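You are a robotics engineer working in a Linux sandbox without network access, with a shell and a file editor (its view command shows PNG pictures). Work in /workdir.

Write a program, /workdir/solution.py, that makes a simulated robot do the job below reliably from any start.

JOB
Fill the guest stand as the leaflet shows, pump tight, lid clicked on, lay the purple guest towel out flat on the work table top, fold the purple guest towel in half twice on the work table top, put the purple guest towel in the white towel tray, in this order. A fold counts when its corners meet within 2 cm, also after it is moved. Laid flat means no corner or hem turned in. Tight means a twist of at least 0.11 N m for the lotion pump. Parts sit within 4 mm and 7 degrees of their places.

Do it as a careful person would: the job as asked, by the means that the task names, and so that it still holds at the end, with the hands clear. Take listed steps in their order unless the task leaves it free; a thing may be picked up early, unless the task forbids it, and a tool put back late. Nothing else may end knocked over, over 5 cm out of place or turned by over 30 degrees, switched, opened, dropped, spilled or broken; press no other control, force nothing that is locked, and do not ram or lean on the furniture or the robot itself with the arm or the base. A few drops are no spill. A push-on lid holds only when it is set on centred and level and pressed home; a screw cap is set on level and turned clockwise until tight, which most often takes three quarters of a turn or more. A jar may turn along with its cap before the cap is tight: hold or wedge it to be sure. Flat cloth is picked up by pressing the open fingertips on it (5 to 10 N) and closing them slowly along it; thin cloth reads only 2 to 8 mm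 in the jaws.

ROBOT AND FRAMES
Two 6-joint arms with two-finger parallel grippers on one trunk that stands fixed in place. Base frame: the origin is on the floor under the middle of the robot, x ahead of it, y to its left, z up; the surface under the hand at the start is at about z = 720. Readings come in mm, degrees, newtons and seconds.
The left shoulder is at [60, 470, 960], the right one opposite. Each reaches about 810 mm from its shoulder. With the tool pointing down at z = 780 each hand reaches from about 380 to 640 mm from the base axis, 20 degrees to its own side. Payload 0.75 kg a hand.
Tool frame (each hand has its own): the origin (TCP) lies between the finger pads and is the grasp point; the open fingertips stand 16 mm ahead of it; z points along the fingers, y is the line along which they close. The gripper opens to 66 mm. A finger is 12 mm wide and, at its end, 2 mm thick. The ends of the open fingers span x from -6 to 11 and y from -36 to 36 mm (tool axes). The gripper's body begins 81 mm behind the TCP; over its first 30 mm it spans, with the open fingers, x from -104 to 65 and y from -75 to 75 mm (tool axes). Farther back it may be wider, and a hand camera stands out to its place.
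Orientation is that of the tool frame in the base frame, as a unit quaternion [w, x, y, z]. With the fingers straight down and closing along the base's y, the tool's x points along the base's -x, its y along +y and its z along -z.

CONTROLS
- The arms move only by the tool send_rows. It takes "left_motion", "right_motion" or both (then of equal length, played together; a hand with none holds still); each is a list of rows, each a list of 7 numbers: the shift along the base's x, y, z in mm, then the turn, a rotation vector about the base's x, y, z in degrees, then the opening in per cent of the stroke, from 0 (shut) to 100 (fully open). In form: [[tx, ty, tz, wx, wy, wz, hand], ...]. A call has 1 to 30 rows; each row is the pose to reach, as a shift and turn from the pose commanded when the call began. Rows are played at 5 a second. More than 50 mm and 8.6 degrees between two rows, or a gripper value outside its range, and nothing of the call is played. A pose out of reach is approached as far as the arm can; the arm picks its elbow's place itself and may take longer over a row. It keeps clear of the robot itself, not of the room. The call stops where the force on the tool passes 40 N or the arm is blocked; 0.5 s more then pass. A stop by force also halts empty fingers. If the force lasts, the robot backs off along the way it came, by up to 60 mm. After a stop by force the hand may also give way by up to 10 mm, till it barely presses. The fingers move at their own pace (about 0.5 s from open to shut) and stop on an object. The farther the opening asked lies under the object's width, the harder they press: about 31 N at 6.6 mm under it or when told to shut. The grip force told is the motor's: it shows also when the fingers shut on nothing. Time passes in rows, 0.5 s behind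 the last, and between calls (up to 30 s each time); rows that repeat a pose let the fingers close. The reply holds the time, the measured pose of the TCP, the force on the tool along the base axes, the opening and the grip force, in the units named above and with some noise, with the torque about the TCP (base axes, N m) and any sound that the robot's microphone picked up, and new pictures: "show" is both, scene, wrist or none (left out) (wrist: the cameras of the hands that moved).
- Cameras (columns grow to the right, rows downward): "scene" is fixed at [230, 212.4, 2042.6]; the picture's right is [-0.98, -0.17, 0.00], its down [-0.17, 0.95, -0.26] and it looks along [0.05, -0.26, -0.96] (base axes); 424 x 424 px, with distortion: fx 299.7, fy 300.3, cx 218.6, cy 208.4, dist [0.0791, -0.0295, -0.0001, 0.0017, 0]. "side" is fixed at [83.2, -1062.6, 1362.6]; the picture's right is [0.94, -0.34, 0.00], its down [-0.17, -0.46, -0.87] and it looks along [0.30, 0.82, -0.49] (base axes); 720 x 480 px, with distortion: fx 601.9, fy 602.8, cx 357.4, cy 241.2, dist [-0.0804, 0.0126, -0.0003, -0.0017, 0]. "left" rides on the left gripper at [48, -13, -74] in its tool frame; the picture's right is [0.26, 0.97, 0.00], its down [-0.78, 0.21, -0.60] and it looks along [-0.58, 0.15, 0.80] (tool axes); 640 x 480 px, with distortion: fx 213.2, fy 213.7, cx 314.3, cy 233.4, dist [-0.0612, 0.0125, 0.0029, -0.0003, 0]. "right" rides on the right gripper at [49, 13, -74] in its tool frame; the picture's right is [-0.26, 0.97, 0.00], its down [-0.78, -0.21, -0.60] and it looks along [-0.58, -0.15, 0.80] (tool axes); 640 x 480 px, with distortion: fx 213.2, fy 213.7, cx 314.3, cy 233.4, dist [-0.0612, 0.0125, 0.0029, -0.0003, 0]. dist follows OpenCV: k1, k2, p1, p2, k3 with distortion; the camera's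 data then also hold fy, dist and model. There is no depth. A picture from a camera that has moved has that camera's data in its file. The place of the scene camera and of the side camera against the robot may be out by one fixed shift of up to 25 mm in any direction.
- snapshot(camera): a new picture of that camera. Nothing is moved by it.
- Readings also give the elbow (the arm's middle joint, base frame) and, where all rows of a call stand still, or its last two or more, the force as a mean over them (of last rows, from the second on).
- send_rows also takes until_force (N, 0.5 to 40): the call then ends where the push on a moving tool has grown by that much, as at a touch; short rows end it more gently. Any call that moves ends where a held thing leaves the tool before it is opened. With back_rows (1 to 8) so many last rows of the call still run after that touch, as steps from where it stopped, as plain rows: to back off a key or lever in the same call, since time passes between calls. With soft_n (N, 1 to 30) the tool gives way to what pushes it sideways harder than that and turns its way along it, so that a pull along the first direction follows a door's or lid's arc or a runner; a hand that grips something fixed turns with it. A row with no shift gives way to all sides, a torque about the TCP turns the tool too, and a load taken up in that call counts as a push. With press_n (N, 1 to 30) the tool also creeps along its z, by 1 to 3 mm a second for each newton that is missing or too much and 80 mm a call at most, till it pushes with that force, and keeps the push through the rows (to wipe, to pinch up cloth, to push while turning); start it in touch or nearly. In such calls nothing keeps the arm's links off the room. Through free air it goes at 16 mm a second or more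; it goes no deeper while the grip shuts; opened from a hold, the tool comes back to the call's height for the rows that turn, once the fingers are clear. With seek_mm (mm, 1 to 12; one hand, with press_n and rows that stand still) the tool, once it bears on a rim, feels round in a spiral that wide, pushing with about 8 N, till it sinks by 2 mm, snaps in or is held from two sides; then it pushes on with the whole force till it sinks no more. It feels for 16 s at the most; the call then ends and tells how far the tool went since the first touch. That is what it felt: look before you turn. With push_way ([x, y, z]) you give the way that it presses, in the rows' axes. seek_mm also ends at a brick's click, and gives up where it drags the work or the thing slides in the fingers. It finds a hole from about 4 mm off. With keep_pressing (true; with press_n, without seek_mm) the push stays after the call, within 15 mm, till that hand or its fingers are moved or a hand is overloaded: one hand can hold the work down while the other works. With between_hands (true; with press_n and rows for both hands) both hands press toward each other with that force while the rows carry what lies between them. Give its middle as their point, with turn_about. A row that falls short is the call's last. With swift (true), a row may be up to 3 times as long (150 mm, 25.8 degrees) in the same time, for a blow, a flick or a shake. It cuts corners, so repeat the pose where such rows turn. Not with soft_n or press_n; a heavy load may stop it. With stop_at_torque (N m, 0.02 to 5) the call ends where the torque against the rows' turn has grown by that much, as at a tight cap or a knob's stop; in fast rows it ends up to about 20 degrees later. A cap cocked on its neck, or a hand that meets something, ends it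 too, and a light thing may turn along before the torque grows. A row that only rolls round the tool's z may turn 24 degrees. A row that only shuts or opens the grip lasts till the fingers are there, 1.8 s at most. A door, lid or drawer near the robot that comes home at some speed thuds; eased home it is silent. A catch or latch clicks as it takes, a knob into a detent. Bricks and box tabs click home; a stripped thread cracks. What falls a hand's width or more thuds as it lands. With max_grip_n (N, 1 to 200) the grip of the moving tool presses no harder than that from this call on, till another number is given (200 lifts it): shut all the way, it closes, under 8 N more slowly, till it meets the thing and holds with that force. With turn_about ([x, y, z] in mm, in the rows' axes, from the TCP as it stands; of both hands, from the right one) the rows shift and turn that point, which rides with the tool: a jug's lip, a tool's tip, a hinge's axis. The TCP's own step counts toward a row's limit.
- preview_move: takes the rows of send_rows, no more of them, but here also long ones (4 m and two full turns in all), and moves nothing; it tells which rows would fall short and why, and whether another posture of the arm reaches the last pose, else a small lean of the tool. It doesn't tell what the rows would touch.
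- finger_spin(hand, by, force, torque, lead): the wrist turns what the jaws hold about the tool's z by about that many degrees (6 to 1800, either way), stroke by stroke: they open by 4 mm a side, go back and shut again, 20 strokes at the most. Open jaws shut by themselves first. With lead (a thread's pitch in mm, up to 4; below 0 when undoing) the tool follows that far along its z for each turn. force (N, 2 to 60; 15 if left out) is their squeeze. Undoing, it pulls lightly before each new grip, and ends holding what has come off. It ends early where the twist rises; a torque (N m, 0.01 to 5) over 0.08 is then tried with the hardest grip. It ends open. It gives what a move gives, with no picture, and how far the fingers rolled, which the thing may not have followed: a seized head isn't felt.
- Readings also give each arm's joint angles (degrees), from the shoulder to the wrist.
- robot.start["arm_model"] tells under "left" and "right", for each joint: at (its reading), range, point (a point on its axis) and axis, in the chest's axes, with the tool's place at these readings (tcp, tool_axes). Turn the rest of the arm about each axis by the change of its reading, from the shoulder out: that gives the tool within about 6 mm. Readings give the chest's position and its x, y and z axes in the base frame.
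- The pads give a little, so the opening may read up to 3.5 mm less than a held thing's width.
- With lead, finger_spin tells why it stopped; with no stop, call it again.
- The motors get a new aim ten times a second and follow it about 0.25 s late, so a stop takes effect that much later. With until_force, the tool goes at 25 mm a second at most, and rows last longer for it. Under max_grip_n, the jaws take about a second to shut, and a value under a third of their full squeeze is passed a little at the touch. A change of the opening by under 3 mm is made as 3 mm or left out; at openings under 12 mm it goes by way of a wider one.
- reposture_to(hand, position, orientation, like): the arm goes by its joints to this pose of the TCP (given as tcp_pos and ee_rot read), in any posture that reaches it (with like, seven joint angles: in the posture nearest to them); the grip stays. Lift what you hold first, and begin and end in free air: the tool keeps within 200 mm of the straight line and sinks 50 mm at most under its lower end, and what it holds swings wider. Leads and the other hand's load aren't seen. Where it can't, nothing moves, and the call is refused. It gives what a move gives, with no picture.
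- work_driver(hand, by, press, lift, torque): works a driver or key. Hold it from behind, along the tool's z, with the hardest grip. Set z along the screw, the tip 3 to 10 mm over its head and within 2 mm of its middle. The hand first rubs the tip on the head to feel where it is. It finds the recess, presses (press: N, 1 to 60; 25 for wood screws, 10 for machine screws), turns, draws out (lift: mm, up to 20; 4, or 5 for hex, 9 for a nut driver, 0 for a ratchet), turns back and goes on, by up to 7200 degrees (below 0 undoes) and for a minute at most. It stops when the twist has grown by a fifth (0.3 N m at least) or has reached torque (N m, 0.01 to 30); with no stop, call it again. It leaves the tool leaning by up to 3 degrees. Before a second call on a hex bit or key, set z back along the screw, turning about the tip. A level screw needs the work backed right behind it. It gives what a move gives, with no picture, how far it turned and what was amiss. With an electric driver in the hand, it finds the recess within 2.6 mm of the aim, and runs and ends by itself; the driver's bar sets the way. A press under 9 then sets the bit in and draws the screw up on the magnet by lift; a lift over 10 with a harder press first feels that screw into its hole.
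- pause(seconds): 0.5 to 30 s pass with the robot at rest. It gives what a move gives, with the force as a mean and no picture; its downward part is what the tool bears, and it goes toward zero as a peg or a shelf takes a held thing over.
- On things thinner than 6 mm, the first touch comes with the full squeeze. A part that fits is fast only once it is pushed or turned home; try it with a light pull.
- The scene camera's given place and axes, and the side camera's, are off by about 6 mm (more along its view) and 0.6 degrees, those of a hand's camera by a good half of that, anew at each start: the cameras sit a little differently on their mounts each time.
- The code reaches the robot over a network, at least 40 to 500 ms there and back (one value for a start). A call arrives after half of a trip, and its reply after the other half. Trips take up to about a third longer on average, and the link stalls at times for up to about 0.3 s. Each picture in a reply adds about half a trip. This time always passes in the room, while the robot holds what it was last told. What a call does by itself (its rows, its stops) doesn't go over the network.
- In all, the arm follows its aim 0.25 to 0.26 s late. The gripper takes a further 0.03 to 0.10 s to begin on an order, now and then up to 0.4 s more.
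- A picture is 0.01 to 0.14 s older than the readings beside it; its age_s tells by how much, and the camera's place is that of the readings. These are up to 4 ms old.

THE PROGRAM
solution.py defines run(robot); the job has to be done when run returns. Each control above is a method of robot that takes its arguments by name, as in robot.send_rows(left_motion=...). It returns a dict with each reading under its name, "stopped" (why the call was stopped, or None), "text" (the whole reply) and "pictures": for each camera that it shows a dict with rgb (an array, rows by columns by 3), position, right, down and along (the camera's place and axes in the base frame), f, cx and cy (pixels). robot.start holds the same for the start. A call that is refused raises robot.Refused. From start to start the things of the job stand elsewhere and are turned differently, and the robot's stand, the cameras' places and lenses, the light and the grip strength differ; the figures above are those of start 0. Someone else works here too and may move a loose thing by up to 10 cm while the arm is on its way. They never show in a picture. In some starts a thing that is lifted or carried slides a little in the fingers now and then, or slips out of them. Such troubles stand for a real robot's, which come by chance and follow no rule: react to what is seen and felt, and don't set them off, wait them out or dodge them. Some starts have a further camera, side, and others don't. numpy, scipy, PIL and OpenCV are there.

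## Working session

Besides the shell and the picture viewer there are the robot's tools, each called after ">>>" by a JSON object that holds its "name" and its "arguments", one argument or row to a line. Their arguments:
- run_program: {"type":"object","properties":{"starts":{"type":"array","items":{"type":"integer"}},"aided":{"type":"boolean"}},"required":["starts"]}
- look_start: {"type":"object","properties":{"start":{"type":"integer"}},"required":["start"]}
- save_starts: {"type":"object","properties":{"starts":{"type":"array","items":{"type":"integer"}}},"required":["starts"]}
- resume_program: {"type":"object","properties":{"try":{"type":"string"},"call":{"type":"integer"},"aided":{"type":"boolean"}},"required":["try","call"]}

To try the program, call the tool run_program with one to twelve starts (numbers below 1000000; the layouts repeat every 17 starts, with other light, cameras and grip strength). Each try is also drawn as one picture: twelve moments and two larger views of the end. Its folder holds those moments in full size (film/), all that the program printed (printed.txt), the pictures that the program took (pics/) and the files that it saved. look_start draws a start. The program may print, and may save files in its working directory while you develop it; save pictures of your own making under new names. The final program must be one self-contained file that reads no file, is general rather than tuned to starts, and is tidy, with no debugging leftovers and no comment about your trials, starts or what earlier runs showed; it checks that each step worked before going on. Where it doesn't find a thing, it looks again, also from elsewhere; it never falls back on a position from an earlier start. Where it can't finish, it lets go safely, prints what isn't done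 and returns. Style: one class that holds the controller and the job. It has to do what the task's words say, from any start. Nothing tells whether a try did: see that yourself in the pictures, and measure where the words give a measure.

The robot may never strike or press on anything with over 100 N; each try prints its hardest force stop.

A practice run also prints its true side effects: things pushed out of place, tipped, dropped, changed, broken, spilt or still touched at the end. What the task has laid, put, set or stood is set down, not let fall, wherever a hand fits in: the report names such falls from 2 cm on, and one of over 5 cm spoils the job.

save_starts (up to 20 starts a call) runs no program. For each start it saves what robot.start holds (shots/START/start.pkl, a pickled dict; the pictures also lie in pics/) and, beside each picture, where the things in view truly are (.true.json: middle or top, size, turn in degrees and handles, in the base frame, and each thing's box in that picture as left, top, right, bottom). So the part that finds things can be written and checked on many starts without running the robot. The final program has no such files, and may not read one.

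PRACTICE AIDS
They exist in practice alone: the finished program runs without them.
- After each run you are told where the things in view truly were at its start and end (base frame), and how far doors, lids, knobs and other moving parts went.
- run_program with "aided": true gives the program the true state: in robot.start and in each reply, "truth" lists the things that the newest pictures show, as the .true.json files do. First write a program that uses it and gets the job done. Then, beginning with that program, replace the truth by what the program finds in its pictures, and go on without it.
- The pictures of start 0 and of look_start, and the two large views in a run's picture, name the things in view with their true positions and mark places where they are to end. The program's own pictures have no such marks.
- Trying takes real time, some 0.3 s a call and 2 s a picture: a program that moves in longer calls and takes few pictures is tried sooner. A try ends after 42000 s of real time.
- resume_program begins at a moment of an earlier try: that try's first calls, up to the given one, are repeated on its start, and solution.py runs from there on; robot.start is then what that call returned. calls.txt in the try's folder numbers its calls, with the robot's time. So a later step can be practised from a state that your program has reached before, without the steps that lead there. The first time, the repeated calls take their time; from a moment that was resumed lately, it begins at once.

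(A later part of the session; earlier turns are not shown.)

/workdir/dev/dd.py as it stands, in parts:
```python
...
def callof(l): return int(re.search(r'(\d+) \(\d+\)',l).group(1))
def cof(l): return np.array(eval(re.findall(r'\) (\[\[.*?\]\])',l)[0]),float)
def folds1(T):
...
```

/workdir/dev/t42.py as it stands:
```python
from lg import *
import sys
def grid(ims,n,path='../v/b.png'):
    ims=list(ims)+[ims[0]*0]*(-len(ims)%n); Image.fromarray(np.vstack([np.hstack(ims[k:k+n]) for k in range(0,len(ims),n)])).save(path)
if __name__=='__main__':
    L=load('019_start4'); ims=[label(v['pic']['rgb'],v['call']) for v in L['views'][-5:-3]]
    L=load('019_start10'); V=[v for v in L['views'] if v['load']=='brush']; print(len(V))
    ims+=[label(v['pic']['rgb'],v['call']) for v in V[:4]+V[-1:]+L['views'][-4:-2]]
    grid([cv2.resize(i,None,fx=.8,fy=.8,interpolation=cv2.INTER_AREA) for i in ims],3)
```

View /workdir/v/b.png

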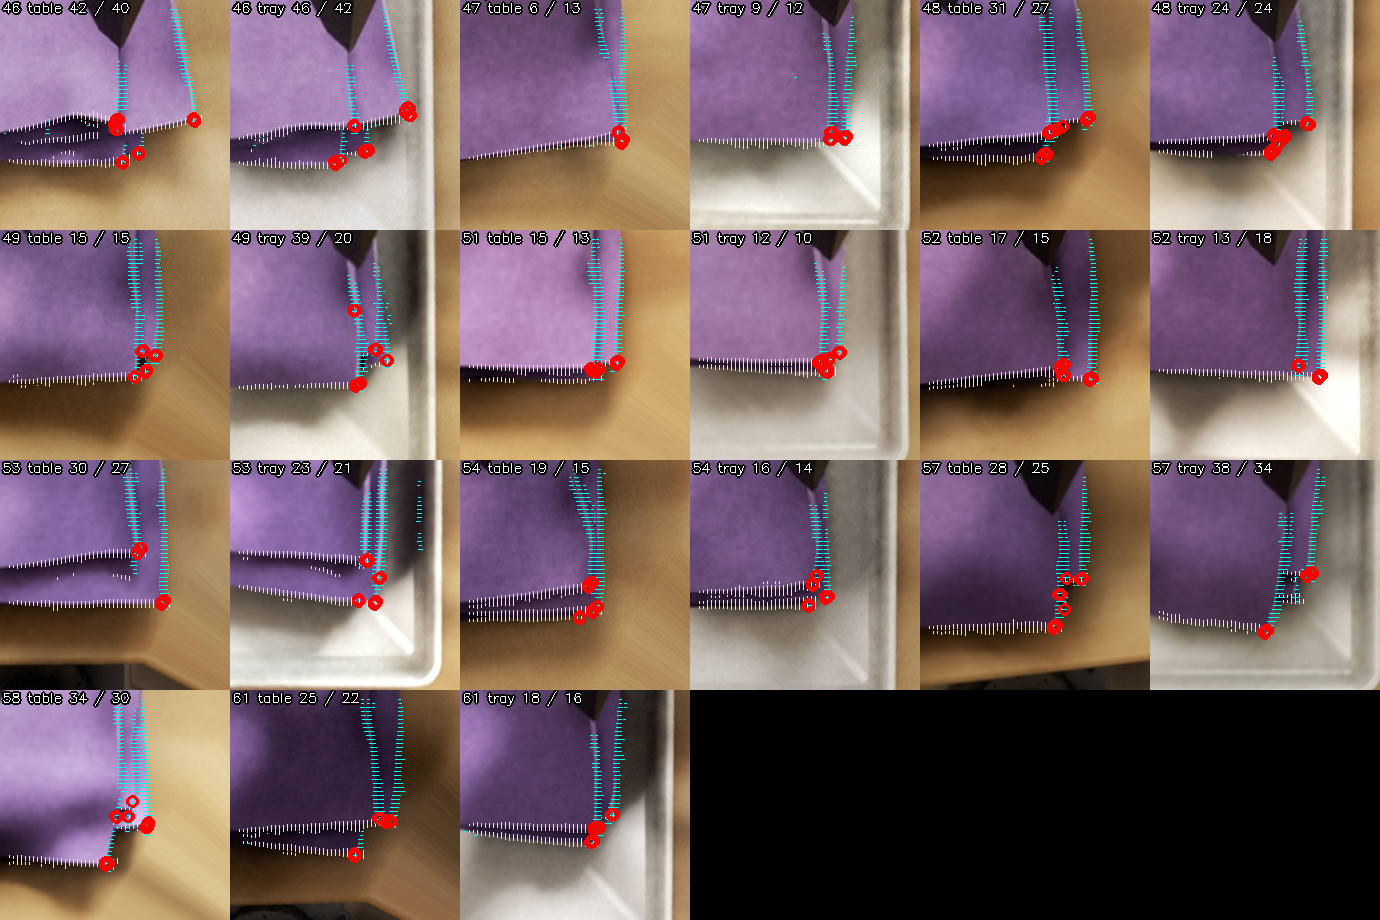

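```bash
cd /workdir/dev; cat > t93.py <<'E'
from dd import *
for n in sys.argv[1:]:
 for d in sorted(glob.glob(f'../runs/{n}_*')):
    T=open(d+'/log.txt').read().splitlines()
    for i,o,*_ in folds1(T):
        j=max(j for j in range(i) if T[j].startswith('seen')); c=cof(T[j])[o]; cs=eval(T[j-1].split(' ',2)[2]); cs=[min(cs,key=lambda q:np.linalg.norm(q[0]-p[:2]))[1:] for p in c]
        print(n,d.split('start')[1],callof(T[j]),(c[:,2]-723).astype(int),np.linalg.norm((np.roll(c,-1,0)-c)[:,:2],axis=1).astype(int),T[j].split(']] ')[1].split(' gap')[0],T[j-1].split()[1],cs)
E
python t93.py 053 054 055
```

```text
053 19 157 [8 0 7 5] [274 355 269 340] 0.98 731.0 0.98 [(86, 3), (98, 2), (90, 1), (83, 4)]
053 21 442 [15  0  0  3] [268 359 277 338] 1.0 738.0 1.0 [(95, 4), (91, 4), (91, 3), (91, 4)]
053 23 363 [18  0  7  9] [263 357 269 339] 0.98 741.0 0.98 [(98, 2), (94, 3), (91, 3), (80, 6)]
053 25 366 [16  4  9  5] [268 354 267 343] 0.98 739.0 0.99 [(92, 3), (89, 3), (92, 3), (89, 1)]
053 27 372 [3 0 1 0] [269 358 275 344] 0.98 729.0 0.98 [(78, 1), (89, 4), (88, 4), (89, 5)]
053 28 402 [11  0  0 10] [271 358 274 335] 0.98 738.0 0.96 [(92, 5), (91, 5), (95, 3), (89, 4)]
053 30 444 [2 0 0 7] [277 343 274 345] 0.98 753.0 0.98 [(87, 3), (86, 4), (91, 4), (94, 3)]
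053 31 482 [17  0  0  0] [261 352 268 352] 0.99 740.0 0.98 [(92, 4), (100, 3), (90, 3), (94, 3)]
053 32 380 [1 0 0 2] [277 358 275 345] 1.0 730.0 1.0 [(87, 5), (92, 4), (93, 4), (90, 5)]
054 34 481 [6 0 0 0] [274 356 273 350] 1.0 729.0 1.02 [(84, 3), (91, 3), (100, 2), (91, 4)]
054 35 368 [1 0 2 0] [279 358 268 349] 0.99 729.0 1.01 [(89, 3), (93, 3), (96, 2), (87, 4)]
054 36 385 [4 0 0 1] [273 357 270 346] 0.99 732.0 0.99 [(75, 4), (96, 4), (89, 5), (95, 2)]
054 37 443 [7 2 2 0] [274 353 271 347] 0.99 730.0 1.0 [(91, 3), (90, 5), (87, 4), (91, 5)]
054 38 353 [3 2 1 1] [271 358 279 348] 1.0 728.0 1.0 [(81, 5), (87, 4), (89, 3), (91, 2)]
054 39 303 [6 0 2 5] [276 359 272 343] 0.99 730.0 0.99 [(92, 2), (94, 4), (91, 3), (90, 3)]
054 41 535 [ 7  0  2 11] [273 358 266 346] 0.99 734.0 1.0 [(88, 4), (88, 7), (87, 3), (91, 2)]
054 42 508 [0 1 0 0] [269 357 275 336] 0.99 732.0 0.99 [(98, 3), (95, 4), (95, 2), (95, 3)]
054 43 376 [2 0 0 0] [270 357 273 348] 0.99 730.0 0.99 [(83, 6), (92, 3), (88, 4), (90, 5)]
054 45 285 [5 0 7 6] [275 357 274 336] 0.98 731.0 0.99 [(83, 2), (90, 3), (84, 2), (96, 3)]
055 46 103 [8 0 8 5] [264 354 273 348] 0.99 731.0 0.99 [(86, 4), (91, 2), (93, 2), (92, 3)]
055 47 291 [13  2  0  0] [273 357 267 345] 0.98 736.0 0.99 [(93, 3), (90, 3), (96, 3), (74, 7)]
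055 48 101 [15  0  8  2] [263 355 271 343] 0.99 738.0 1.0 [(102, 3), (90, 4), (85, 4), (88, 3)]
055 49 240 [15  0  4  1] [264 358 261 346] 0.97 738.0 0.98 [(85, 1), (90, 4), (87, 2), (101, 3)]
055 51 119 [6 1 0 1] [272 358 278 344] 0.99 729.0 0.99 [(79, 3), (90, 3), (89, 4), (90, 3)]
055 52 105 [11  0  7  2] [273 356 271 351] 1.0 734.0 1.01 [(86, 3), (91, 3), (84, 4), (87, 4)]
055 53 92 [14  5  1  3] [266 358 273 349] 0.99 737.0 1.0 [(85, 2), (88, 3), (98, 2), (91, 3)]
055 54 71 [12  0  0  8] [267 357 272 337] 0.99 737.0 0.99 [(87, 2), (96, 5), (84, 7), (91, 6)]
055 57 71 [6 0 0 2] [271 358 274 344] 0.99 729.0 0.99 [(78, 4), (96, 3), (90, 3), (100, 2)]
055 58 94 [1 1 0 0] [271 358 275 346] 0.99 728.0 0.99 [(91, 4), (90, 2), (90, 4), (84, 7)]
055 61 247 [12  0  7  8] [271 354 265 342] 0.97 735.0 0.99 [(83, 5), (90, 3), (90, 3), (75, 4)]
```

```bash
cd /workdir/dev && wc -l core.py arms.py shapes.py things.py cloth.py job_*.py && cat job_towel.py
```

```text
   216 core.py
   108 arms.py
    84 shapes.py
   229 things.py
   123 cloth.py
   288 job_base.py
    68 job_main.py
   699 job_stand.py
   508 job_towel.py
  2323 total

    # ------------------------------------------------------------ seeing and taking cloth

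    def stand_by(self, hand):
        goal = tool_at([330, 360 * SIDE[hand], TABLE + 260], tool_axes())
        if np.linalg.norm(offset(goal, self.pose(hand))) > 20:
            self.travel(hand, goal, STROKE)

    def free_band(self, depth=SHORT):
        """Where the towel's near edge belongs, and the right and left ends of the free table behind it."""
        near = max(PEDESTAL[0] + 74, self.top_of('blue tray')[:, 0].min() - 10)
        tops = [np.r_[self.top_of('blue tray', 8), self.top_of('stand', 8)], self.top_of('white tray', 8)]
        right, left = (top[(top[:, 0] > near - 15) & (top[:, 0] < near + depth + 35), 1] for top in tops)
        return near, right.max(initial=-400), left.min(initial=400)

    def towel_place(self):
        """The middle of the towel's near edge when it lies flat between the trays, with room for a finger on its left."""
        near, right, left = self.free_band()
        spare = left - right - LONG
        return np.array([near, right + LONG / 2 + np.clip(spare - 48, min(18, spare / 2), 45)])

    def see_towel(self, hand, point, level=TABLE + 3):
        """The towel's outline and corners, from as many views as it takes to see all of it."""
        self.stand_by(OTHER[hand])
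        views, spot = [], np.array(point[:2])
        for heading in (0, 0, 25, -25, 50):
            views.append(self.look_down(hand, np.clip(spot, [270, -400], [600, 400]), 350, heading * -SIDE[hand]))
            outline, unsure = towel_outline(views, level)
            if len(outline) > 100 and not unsure.any():
                break
            if len(outline) > 100:
                spot = outline[np.argmax(sum(np.roll(unsure, k) * (40 - abs(k)) for k in range(-39, 40)))] - [10, 0]
            else:
                spot = point[:2] + turn([0, 0, 100 * len(views)])[:2, 0] * 130
        if len(outline) < 100:
            raise Trouble('the towel was not found')
        show_corners(outline, corners_of(outline, unsure)); peek(self, self.robot, 'seen')
        return outline, corners_of(outline, unsure)

    def see_corner(self, hand, point, within):
        """The corner that the hand's camera shows nearest to point, or None."""
        corners = [c for c in corners_of(*towel_outline([self.look(hand)])) if np.linalg.norm(c.point - point) < within]
        return min(corners, key=lambda c: np.linalg.norm(c.point - point), default=None)

    def see_edge(self, point, outward, level):
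        """From above it, the towel's edge near point that faces outward: its middle and which way it faces."""
        for height, ahead in ((150, 0), (190, 40), (190, -40)):
            spot = np.r_[point + ahead * outward, TABLE + height]
            self.travel('left', self.aloft('left', spot, angle_of(outward) - 90), STROKE, show=True)
            seen = towel_outline([self.look('left')], level)
            edge = edge_of(*seen, point, outward, 40)
            if edge:
                return middle_of(*seen, *edge), edge[1]
        raise Trouble("the towel's edge was not found")

    def cloth_grasp(self, hand, point, heading, leeway, opening=40, other=(), room=5):
        """The pose with both fingertips down on point that closes about across heading, clear of the other arm's points; or None."""
        bearing, options, other = self.bearing(hand, point), [], np.reshape(other, (-1, 3))
        points = np.concatenate([self.obstacles(), self.top_of('blue tray', 8.0), other])
        points[points[:, 0] <= PEDESTAL[0]] += [12, 0, 12]
        if point[0] < self.free_band()[0] - 35:
            return None
        for way in heading + np.arange(-180, 180, 15):
            off, outward = abs(wrap(way - heading, 180)), abs(wrap(way - bearing))
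            cost = off / leeway + outward / 90 + 1.5 * (abs(wrap(way - heading)) > 90)
            options += [(cost + abs(lean) / 15, way, lean) for lean in range(-24, 41, 4) if off <= 3 * leeway and outward < 150]
        for _, way, lean in sorted(options):
            pose = tool_at(np.r_[point[:2], TABLE + 3], tool_axes(way, lean))
            if self.reach(hand, apply(pose, WRIST)) < 610 and self.room(hand, lifted(pose, 5), opening, points) > room \
                    and cdist(forearm(self.arm[hand], pose), other).min(initial=np.inf) > 45 \
                    and all(self.room_in_joints(hand, lifted(pose, up)) > 3 for up in (-10, 70)):
                return pose
        return None

    def corner_grasp(self, hand, corner, toward, other=()):
        """A grasp for a corner: on the hem that leads toward a point if it lies clean, else round its tip, else farther along."""
        along, across = sorted(corner.edges, key=lambda edge: edge @ (corner.point - toward))
        across = unit(across - across @ along * along)
        options = [(inset * along + 12 * across, along, 10 + inset / 8) for inset in (INSET, 35, 60, 85)]
        options.insert(1, (17 * corner.inward, corner.inward, 25))
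        for shift, way, leeway in options[int(abs(corner.angle - 90) > 20 or corner.flaw > 7):]:
            grasp = self.cloth_grasp(hand, corner.point + shift, angle_of(way), leeway, other=other)
            if grasp is not None:
                return grasp
        return None

    def aloft(self, hand, point, heading):
        """The pose with the fingertips at point that leans away from the shoulder as little as its reach allows."""
        out, options = turn([0, 0, self.bearing(hand, point)]), []
        for lean in range(0, 70, 4):
            pose = tool_at(point, turn(-lean * out[:, 1]) @ tool_axes(heading))
            options.append((self.room_in_joints(hand, pose), pose))
            if options[-1][0] > 6:
                break
        return max(options, key=lambda option: option[0])[1]

    def reach(self, hand, point):
        return np.linalg.norm(point[..., :2] - self.arm[hand]['points'][0][:2], axis=-1)

    def tips(self, hand):
        return apply(self.pose(hand), TIP)

    def span(self):
        return np.linalg.norm(self.tips('left') - self.tips('right'))

    def pinch(self, hand, grasp, opening, force, rise=12.0):
        """Press the open fingertips on the cloth, close them along it and lift; gives the thickness held."""
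        self.move(hand, self.way_round(hand, self.pose(hand), lifted(grasp, rise + 35)) + [lifted(grasp, rise + 2)], opening, speed=80)
        self.settle(hand, lifted(grasp, rise), 3.0, 2)
        aim = self.pressing(hand, grasp[:3, 3] + [0, 0, 2], force)
        self.move(hand, frame(aim, grasp[:3, :3]), speed=20, touch=True, show=True)
        say('  pressed', hand, round(heading_of(grasp)), round(np.degrees(np.arccos(-grasp[2, 2]))), self.tips(hand) - apply(grasp, TIP), self.reply[hand + '_force'])
        self.grip({hand: 0}, int(opening / 4.4))
        self.adrift.add(hand)
        self.move(hand, lifted(self.pose(hand), 20), speed=40, show=True)
        say('  closed', self.gap(hand))
        return self.gap(hand)

    def take_corner(self, hand, corner, toward):
        """Pinch up a corner, by sight; gives how far from it the grasp lies."""
        for force in (10, 13, 16):
            other = self.other_arm(hand)
            grasp = self.corner_grasp(hand, corner, toward, other)
            if grasp is None:
                break
            self.travel(hand, lifted(grasp, 75), STROKE, show=True)
            corner = self.see_corner(hand, corner.point, 45)
            grasp = corner and self.corner_grasp(hand, corner, toward, other)
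            if grasp is None:
                break
            if self.pinch(hand, grasp, 40, force) > THIN:
                return np.linalg.norm(apply(grasp, TIP)[:2] - corner.point)
        raise Trouble('a corner of the towel could not be taken')

    def lead(self, stops, headings, opening=None, within=np.inf, **options):
        """Move fingertips through stops (x, y, height over the table); unless they are to open, they must keep the cloth."""
        for first in (0, -1):
            paths = {hand: [self.aloft(hand, np.add(stop, [0, 0, TABLE]), headings[hand]) for stop in stops[hand][first:]] for hand in stops}
            stopped = self.glide(paths, opening and dict.fromkeys(stops, opening), **{'speed': 80, **options})
            if not opening and min(map(self.gap, stops)) < THIN:
                raise Trouble('the towel slipped')
            say('    led', len(self.robot.log), *[offset(self.pose(hand), paths[hand][-1])[:3] for hand in stops])
            if not stopped and (first or max(np.linalg.norm(offset(paths[hand][-1], self.pose(hand))[:3]) for hand in stops) < within):
                return
        raise Trouble(f'an arm was stopped: {stopped}')

    def release(self, points, headings, way, opening, sweep=((33, 8),)):
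        """Open the fingers at points while they go on this way, so that they drag nothing back.

        The sweep (ahead, up) then strokes the hem out."""
        def stops(*steps):
            return {hand: [point + np.r_[ahead * way, rise] for ahead, rise in steps] for hand, point in points.items()}

        self.lead(stops((opening / 2 - 4, 0)), headings, opening, speed=20)
        self.lead(stops(*sweep, (sweep[-1][0], 80)), headings, opening, speed=50, show=True)

    def stroke_cloth(self, hand, point, shift, heading):
        """Set the fingertips lightly on the top layer at point and slide it along by shift."""
        start = self.aloft(hand, point, heading)
        self.move(hand, self.way_round(hand, self.pose(hand), lifted(start, 45)) + [lifted(start, 20)], 14, speed=80)
        aim = frame(self.pressing(hand, start[:3, 3], 1.5), start[:3, :3])
        self.move(hand, aim, speed=20, touch=True)
        goal = self.tips(hand)[:2] + shift
        say('  touched', self.tips(hand) - point, self.reply[hand + '_force'])
        for _ in range(3):
            rest = goal - self.tips(hand)[:2]
            if rest @ unit(shift) > 1.5:
                aim = frame(np.r_[rest + 1.5 * unit(rest), 0]) @ aim
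                self.move(hand, aim, speed=20, pressed=True)
        say('  stroked', shift, self.tips(hand)[:2] - goal, self.tips(hand)[2] - point[2], self.reply[hand + '_force'])
        self.move(hand, lifted(self.pose(hand), 50), speed=40)

    def put_down(self):
        """Lower whatever cloth the hands hold onto the table and let go of it; a hand alone draws it a little to its side."""
        shut, near = [hand for hand in HANDS if self.opening[hand] == 0], self.towel_place()
        full, goals = [hand for hand in shut if self.gap(hand) > THIN], {}
        for hand in (hand for hand in HANDS if hand not in full and (full or hand in shut)):
            self.grip({hand: max(45, self.opening[hand])})
            self.stand_by(hand)
        for hand in full:
            spot, farthest = self.tips(hand)[:2] - near + [0, 50 * SIDE[hand] * (len(full) == 1)], 120 + 130 * (self.tips(hand)[2] < TABLE + 70)
            goals[hand] = self.aloft(hand, np.r_[near + np.clip(spot, [50, -140], [farthest, 140]), TABLE + 25], self.heading(hand))
        if full:
            self.glide(goals, speed=60)
            self.grip(dict.fromkeys(full, 45))
            self.glide({hand: lifted(self.pose(hand), 80) for hand in full})

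    # ------------------------------------------------------------ laying the towel out

    @staticmethod
    def making_way(pose, left, right):
        """Where the left hand, which has taken its corner at pose, waits while the right one takes the other."""
        shift = np.clip(260 - np.linalg.norm(left.point - right.point), 0, 60)
        return frame(pose[:3, 3] + [0, shift, min(shift, 20)], pose[:3, :3])

    def hands_for(self, ends):
        """Which hand best takes which of two corners, and how far from them both the grasps lie; None if there is no way."""
        options = [(np.inf, None)]
        for left, right in (pair for pair in (ends, ends[::-1]) if pair[0].point[1] > pair[1].point[1] - 40):
            first = self.corner_grasp('left', left, right.point)
            if first is not None:
                taken = [arm_points('left', self.arm['left'], lifted(self.making_way(first, left, right), up)) for up in (-85, -30, 20)]
                second = self.corner_grasp('right', right, left.point, np.concatenate(taken) - [0, 8, 0])
                if second is not None:
                    miss = np.linalg.norm(apply(first, TIP)[:2] - left.point) + np.linalg.norm(apply(second, TIP)[:2] - right.point)
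                    options.append((miss + (right.point[1] - left.point[1]) / 100, {'left': left, 'right': right}))
        return min(options, key=lambda option: option[0])

    def take_pair(self, pair):
        """Pinch up a corner with each hand; gives how far from them both the grasps lie."""
        left, right = pair['left'], pair['right']
        self.travel('right', self.aloft('right', np.r_[np.clip(right.point - [0, 70], [300, -400], [520, -280]), TABLE + 230], 50))
        miss = self.take_corner('left', left, right.point)
        waiting = self.making_way(self.pose('left'), left, right)
        if waiting[1, 3] > self.pose('left')[1, 3] + 3:
            self.move('left', [lifted(self.pose('left'), 15), waiting], speed=60)
        return miss + self.take_corner('right', right, left.point)

    def spread(self):
        """With the towel in both hands: lift it, pull it taut and draw it down onto the table, toward the robot.

        Each hand faces along the hem about as it did when it took it, so that no corner is twisted. Held by a short
        hem it is laid aslant, so that both hands can get at a long one. Gives the length of cloth between the hands."""
        def both(*stops):
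            return {hand: [turn([0, 0, slant]) @ [ahead, SIDE[hand] * width / 2, height] + np.r_[near, 0] for ahead, width, height in stops]
                    for hand in HANDS}

        near, slant, span, headings, lifts = self.towel_place(), 0, np.clip(self.span() - 15, 225, 345), {}, {}
        for hand in HANDS:
            away = abs(wrap(self.heading(hand) - angle_of(self.tips(OTHER[hand]) - self.tips(hand)))) > 100
            headings[hand], bearing = SIDE[hand] * (50 if away else -50), self.bearing(hand, self.tips(hand))
            halfway = (bearing + wrap(self.heading(hand) - bearing) + headings[hand]) / 2
            lifts[hand] = [lifted(self.pose(hand), 60), self.aloft(hand, self.tips(hand) + [0, SIDE[hand] * max(0, 130 - self.span() / 2), 130], halfway)]
        self.glide(lifts)
        self.lead(both((160, span, 340), (160, span + 10, 340)), headings, speed=100)
        for span in np.arange(span + 25, 385, 15):
            before = self.span()
            self.lead(both((160, span, 340)), headings, speed=40, touch=True)
            say('  span', round(span), round(self.span() - before, 1), self.gap('left'), self.gap('right'))
< truncated lines 251-267 >
..."""Let the towel hang by the first corner that can be had, and draw it down across the table so that others show."""
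        hand, corner = next(((hand, corner) for corner in corners for hand in HANDS[::-1]
                             if self.corner_grasp(hand, corner, corner.point) is not None), (None, None))
        if not hand:
            raise Trouble('no corner of the towel can be taken')
        near, side = self.towel_place(), SIDE[hand]
        self.stand_by(OTHER[hand])
        self.take_corner(hand, corner, corner.point)
        self.move(hand, lifted(self.pose(hand), 100))
        stops = [np.r_[near + [ahead, side * across], height] for ahead, across, height in ((190, -130, 430), (90, 150, 12))]
        self.lead({hand: stops[:1]}, FACING, speed=100)
        self.call('pause', seconds=1.5)
        self.lead({hand: stops[1:]}, FACING)
        self.release({hand: stops[1]}, FACING, np.zeros(2), 36)

    def flatten(self):
        """Lay the towel out flat between the trays; gives its far corners.

        It takes a long hem to do so. Once that is found it is kept; after a short hem or a diagonal, one of the
        two corners is changed. The longer this takes, the more is left to chance."""
        def count(ends, points):
            return sum(any(np.linalg.norm(end.point - point) < 65 for point in points) for end in ends)

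        def cost(ends):
            beyond, kept = np.linalg.norm(ends[0].point - ends[1].point) - LONG, count(ends, held)
            return sum(map(doubt_in, ends)) + max(beyond / 2, -beyond / 5) + keeping[kept] + \
                28 * (kept < 2 and not on_outline(outline, *ends)) + 25 * count(ends, missed) + chance.uniform(0, 8 * max(0, attempt - 4))

        held, length, turned, missed, chance = self.hem, LONG, True, [], np.random.default_rng(0)
        for attempt in range(20):
            try:
                outline, corners = self.see_towel('right', self.towel_place() + [70, 0])
                far = self.far_corners(outline, corners)
                if far:
                    return far
                share = area_of(outline) / (LONG * SHORT)
                if length < LONG - 40 or (attempt and share < 0.62):
                    keeping = (30, 0, 70)
                else:
                    keeping = (25, 30, 0) if turned and share < 0.93 else (0, 30, 15)
                pair = len(missed) % 5 < 4 and self.best_pair([(cost(ends), ends) for ends in combinations(corners, 2)])
                if pair:
                    missed += [corner.point for corner in pair.values()]
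                    length = self.take_pair(pair) + self.spread()
                    held, turned = [self.tips(hand)[:2] for hand in HANDS], not count(pair.values(), held)
                    say('  length', length)
                else:
                    corners.sort(key=lambda corner: doubt_in(corner) + 25 * count([corner], missed))
                    missed += [corner.point for corner in corners[:1]]
                    self.draw_out(corners)
                    held = []
                missed = []
            except Trouble as trouble:
                print(trouble)
                self.put_down()
        raise Trouble('the towel would not lie flat')

    def best_pair(self, options):
        """Of (cost, two corners), the cheapest that can be taken, counting in how well; by hand, or None."""
        least, best = np.inf, None
        for cost, ends in sorted(options, key=lambda option: option[0]):
            if cost + 8 < least and np.linalg.norm(ends[0].point - ends[1].point) > 170:
                miss, pair = self.hands_for(ends)
                if cost + miss / 4 < least:
                    least, best = cost + miss / 4, pair
        return best

    def far_corners(self, outline, corners):
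        """The far corners, by hand, if the towel lies flat and crosswise with nothing turned in and can be taken there.

        The camera's scale may be out, so a little less is asked each time that laying it anew has shown much the same."""
        sides = rectangle_of(corners)
        if not sides or np.abs(sides[1] - [LONG, SHORT, LONG, SHORT]).max() > 20 + min(4, self.near_misses):
            return None
        far, doubts, self.near_misses = sides[0], 1 / (1 + 0.6 * self.near_misses), self.near_misses + 1
        say('  sides', sides[1])
        if area_of(outline) < (0.93 + 0.03 * doubts) * LONG * SHORT or max(c.flaw for c in corners) > 10.5 - 2.5 * doubts:
            return None
        for hand in HANDS:
            grasp = self.corner_grasp(hand, far[hand], far[OTHER[hand]].point)
            if grasp is None or np.linalg.norm(apply(grasp, TIP)[:2] - far[hand].point) > 25 or abs(wrap(heading_of(grasp) - FACING[hand])) > 30:
                return None
        return far

    # ------------------------------------------------------------ folding the towel and putting it away

    def fold_lengthwise(self, far):
        """Bring the far corners onto the near ones, which makes a strip.

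        The towel is first pulled taut, which shows how deep each hand has bitten into it. It folds like paper,
        so the hands keep square to its lower half; how high they go sets where it folds."""
        def both(*stops):
            points = [np.c_[middle + np.outer([span / 2, -span / 2], left) + np.outer(ahead, out), height * np.ones(2)] for ahead, height in stops]
            return dict(zip(HANDS, np.swapaxes(points, 0, 1))), {hand: askew[hand] + angle_of(out) for hand in HANDS}

        def see_near_edge():
            ends = np.array([self.see_near_corner(hand, middle + (SIDE[hand] * LONG / 2 + STAGGER) * left, out, SIDE[hand] * left) for hand in HANDS])
            along = unit(ends[0] - ends[1])
            peek(self, self.robot, 'top %s' % np.round(ends).tolist())
            return ends, ends.mean(0) - STAGGER * along, np.array([along[1], -along[0]]), along

        self.take_pair(far)
        tips, span = [self.tips(hand)[:2] for hand in HANDS], self.span()
        left = unit(tips[0] - tips[1])
        out = np.array([left[1], -left[0]])
        askew = {hand: self.heading(hand) - angle_of(out) for hand in HANDS}
        middle = np.mean(tips, 0) - (SHORT - 28) * out
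        middle += max(10.0, self.free_band()[0] + 12 + abs(left[0]) * LONG / 2 - middle[0]) * out
        self.lead(*both((SHORT - 28, 22)))
        tips = [self.tips(hand)[:2] for hand in HANDS]
        self.lead(*both((SHORT - 75, 58), (SHORT - 118, 80)), speed=60, show=True)
        corners, middle, out, left = see_near_edge()
        deep = np.clip(SHORT - 15 - (tips - corners) @ out, -8, 25)
        top = 98 - deep.clip(0)
        say('NOTE deep', deep)
        self.lead(*both((145, top), (125, top - 2), (78, 0.72 * top)), speed=60, show=True)
        corners, middle, out, left = see_near_edge()
        points, headings = both((26 + 0.3 * deep, 18))
        self.lead(points, headings, within=4, speed=60, show=True)
        peek(self, self.robot, 'down')
        self.hem = list(corners)
        self.release({hand: points[hand][0] for hand in HANDS}, headings, -out, 32)

    def see_strip(self):
        """The middle of the towel's left end and which way that faces, if it lies folded once; else None."""
        outline = self.see_towel('right', self.towel_place() + [70, 0], TABLE + 9)[0]
        end, outward, size = box_of(outline, [0, 1])
        say('  strip', size, round(area_of(outline) / size.prod(), 2))
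        if abs(size[0] - LONG - 5) > 22 or abs(size[1] - 2 * HALF_STRIP) > 14 or area_of(outline) < 0.85 * size.prod():
            return None
        return end, outward

    def see_near_corner(self, hand, point, out, aside):
        """Where the towel's near edge and its side meet, if the hand's camera shows them, else point; the corner itself may be curled."""
        seen = towel_outline([self.look(hand)])
        near = edge_of(*seen, point - 45 * aside, -out, 30)
        side = near and edge_of(*seen, near[0] + 45 * aside + 55 * out, aside, 30)
        if not side:
            say('NOTE near corner unseen', hand)
            return point
        return near[0] + (side[0] - near[0]) @ aside * (aside - near[1] @ aside / (near[1] @ out) * out)

    def end_grasp(self, end, outward, bite):
        """A grasp with one finger beyond the strip's end, as near to its middle as there is room, and its opening."""
        for beyond, aside, room in ((10, 0, 5), (6, 0, 1), (6, 15, 1), (6, -15, 1), (5, 0, -4), (5, 30, -4), (5, -30, -4)):
            point = end + (beyond - bite) / 2 * outward + aside * np.array([-outward[1], outward[0]])
            grasp = self.cloth_grasp('left', point, angle_of(outward) - 90, 1, bite + beyond, room=room)
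            if grasp is not None:
                return grasp, bite + beyond
        raise Trouble("there is no room for a finger at the towel's end")

    def take_end(self, end, outward):
        """Pinch up both layers at the strip's end; gives the way along the strip and how the grasp lies off its middle."""
        for bite, force in ((BITE, 9), (BITE, 12), (BITE + 5, 14)):
            end, outward = self.see_edge(end, outward, TABLE + 6)
            grasp, opening = self.end_grasp(end, outward, bite)
            if self.pinch('left', grasp, opening, force, 20) > 5:
                aside = apply(grasp, TIP)[:2] - end
                return -outward, aside - aside @ outward * outward
            self.move('left', lifted(grasp, 10), speed=40)
            self.grip({'left': 40}, 6)
            self.move('left', lifted(grasp, 60))
        raise Trouble('the folded towel could not be taken by its end')

    def fold_across(self, end, outward):
        """Bring the strip's left end onto its right end; gives the middle of the new fold and which way that faces.

        The strip is first drawn within easy reach."""
        def along(*stops):
            return {'left': [np.r_[end + aside - back * way, height] for back, height in stops]}, {'left': angle_of(way) + 90}

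        self.stand_by('right')
        way, aside = self.take_end(end, outward)
        say('NOTE aside', aside.round(), self.gap('left'))
        end = self.tips('left')[:2] - aside + (LONG - BITE) * way
        drag = max(0.0, min(-110, self.free_band(SHORT / 2)[2] - FOLDED - 35) - end[1])
        end = end - drag * way
        self.lead(*along((LONG - BITE - drag + 10, 60), (LONG - BITE - 5, 65), (245, 114), (175, 122)), show=True)
        end, way = self.see_end(end, way)
        say('NOTE h', round(self.tips('left')[2] - TABLE))
        self.lead(*along((115, 88), (SPRING + 25, 46)), speed=60, show=True)
        for slide in (16, 7):
            say('NOTE slid', round((self.see_end(end, way)[0] - end) @ way))
            end = end + np.clip((self.see_end(end, way)[0] - end) @ way, -5, slide) * way
            points, heading = along((SPRING, 26))
            self.lead(points, heading, within=4, speed=40, show=True)
        say('NOTE short', round((self.see_end(end, way)[0] - self.tips('left')[:2]) @ way - SPRING)); peek(self, self.robot, 'down')
        self.release({'left': points['left'][-1]}, heading, way, 42, ((19, 20), (45, 28)))
        self.call('pause', seconds=2)
        end, way = self.see_end(end, way, TABLE + 12)
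        fold, outward = self.see_edge(end - FOLDED * way, -way, TABLE + 14)
        say('  folded', (end - fold) @ way); peek(self, self.robot, 'FOLDED')
        if abs((end - fold) @ way - FOLDED) > 14:
            raise Trouble('the second fold came out crooked')
        return fold, outward

    def see_end(self, end, way, level=TABLE + 6):
        """The middle of the strip's right end and which way it faces, brought up to date if the left hand sees it from where it is."""
        seen = towel_outline([self.look('left')], level)
        edge = edge_of(*seen, end, way, 45)
        if not edge: say('NOTE end unseen')
        return (middle_of(*seen, *edge), edge[1]) if edge else (end, way)

    def fold_towel(self):
        """Lay the towel out and fold it twice; a strip from an earlier attempt is kept if it is still in shape."""
        strip = self.hem and self.see_strip()
        if not strip:
            self.fold_lengthwise(self.flatten())
            strip = self.see_strip()
        if not strip:
            raise Trouble('the first fold came out crooked')
        self.fold = self.fold_across(*strip)

    def draw_into_tray(self, fold, outward):
        """Take the towel by its fold and draw it over the rim into the tray; hanging, its layers would part."""
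        def along(*stops):
            return {'left': [np.r_[tray[:2, 3] + ahead * way, height] for ahead, height in stops
                             if ahead > min(60, (fold - tray[:2, 3]) @ way)]}

        point = np.r_[fold - (BITE - 10) / 2 * outward, TABLE + 5]
        point[2] += 3 if self.over('white tray', point, -34) else 34 * self.over('white tray', point, 30)
        grasp = tool_at(point, self.aloft('left', point, angle_of(outward) - 90)[:3, :3] @ turn([9, 0, 0]))
        if self.pinch('left', grasp, BITE + 10, 5, 35) < 3:
            raise Trouble('the folded towel could not be taken')
        self.look('left')
        tray = self.board('white tray')
        way = max((sign * tray[:2, k] for sign in (1, -1) for k in (0, 1)), key=lambda way: way @ (tray[:2, 3] - fold + 900 * outward))
        self.move('left', lifted(self.pose('left'), TABLE + 65 - self.tips('left')[2]))
        self.lead(along((-125, 70), (-30, 70), (50, 60), (76, 45), (67, 25)), {'left': angle_of(way) - 90}, within=6, speed=60, show=True)
        self.move('left', lifted(self.pose('left'), TABLE + 12 - self.tips('left')[2]), speed=20, touch=True)
        self.grip({'left': 46}, 10)
        self.move('left', lifted(self.pose('left'), 110), show=True)
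        peek(self, self.robot, 'TRAY')

    def stow_towel(self):
        """Put the folded towel into the tray, and see that all of it lies there and is still folded."""
        fold, outward = self.fold
        for _ in range(4):
            try:
                self.draw_into_tray(fold, outward)
            except Trouble as trouble:
                print(trouble)
                self.put_down()
            outward = turn([0, 0, self.heading('left')])[:2, 1]
            outline = self.see_towel('left', self.tips('left')[:2] - FOLDED / 2 * outward, TABLE + 16)[0]
            fold, outward, size = box_of(outline, outward)
            say('NOTE stowed', size, np.abs(apply(inverse(self.board('white tray')), np.c_[outline, 0 * outline[:, 0]])).max(0))
            if self.over('white tray', np.c_[outline, np.full(len(outline), TABLE)], 6).all():
                if np.abs(size - [FOLDED, 2 * HALF_STRIP]).max() > 22:
                    print("The towel's layers may have shifted.")
                return
            fold, outward = self.see_edge(fold, outward, TABLE + 16)
        raise Trouble('the towel would not go into the tray')
```

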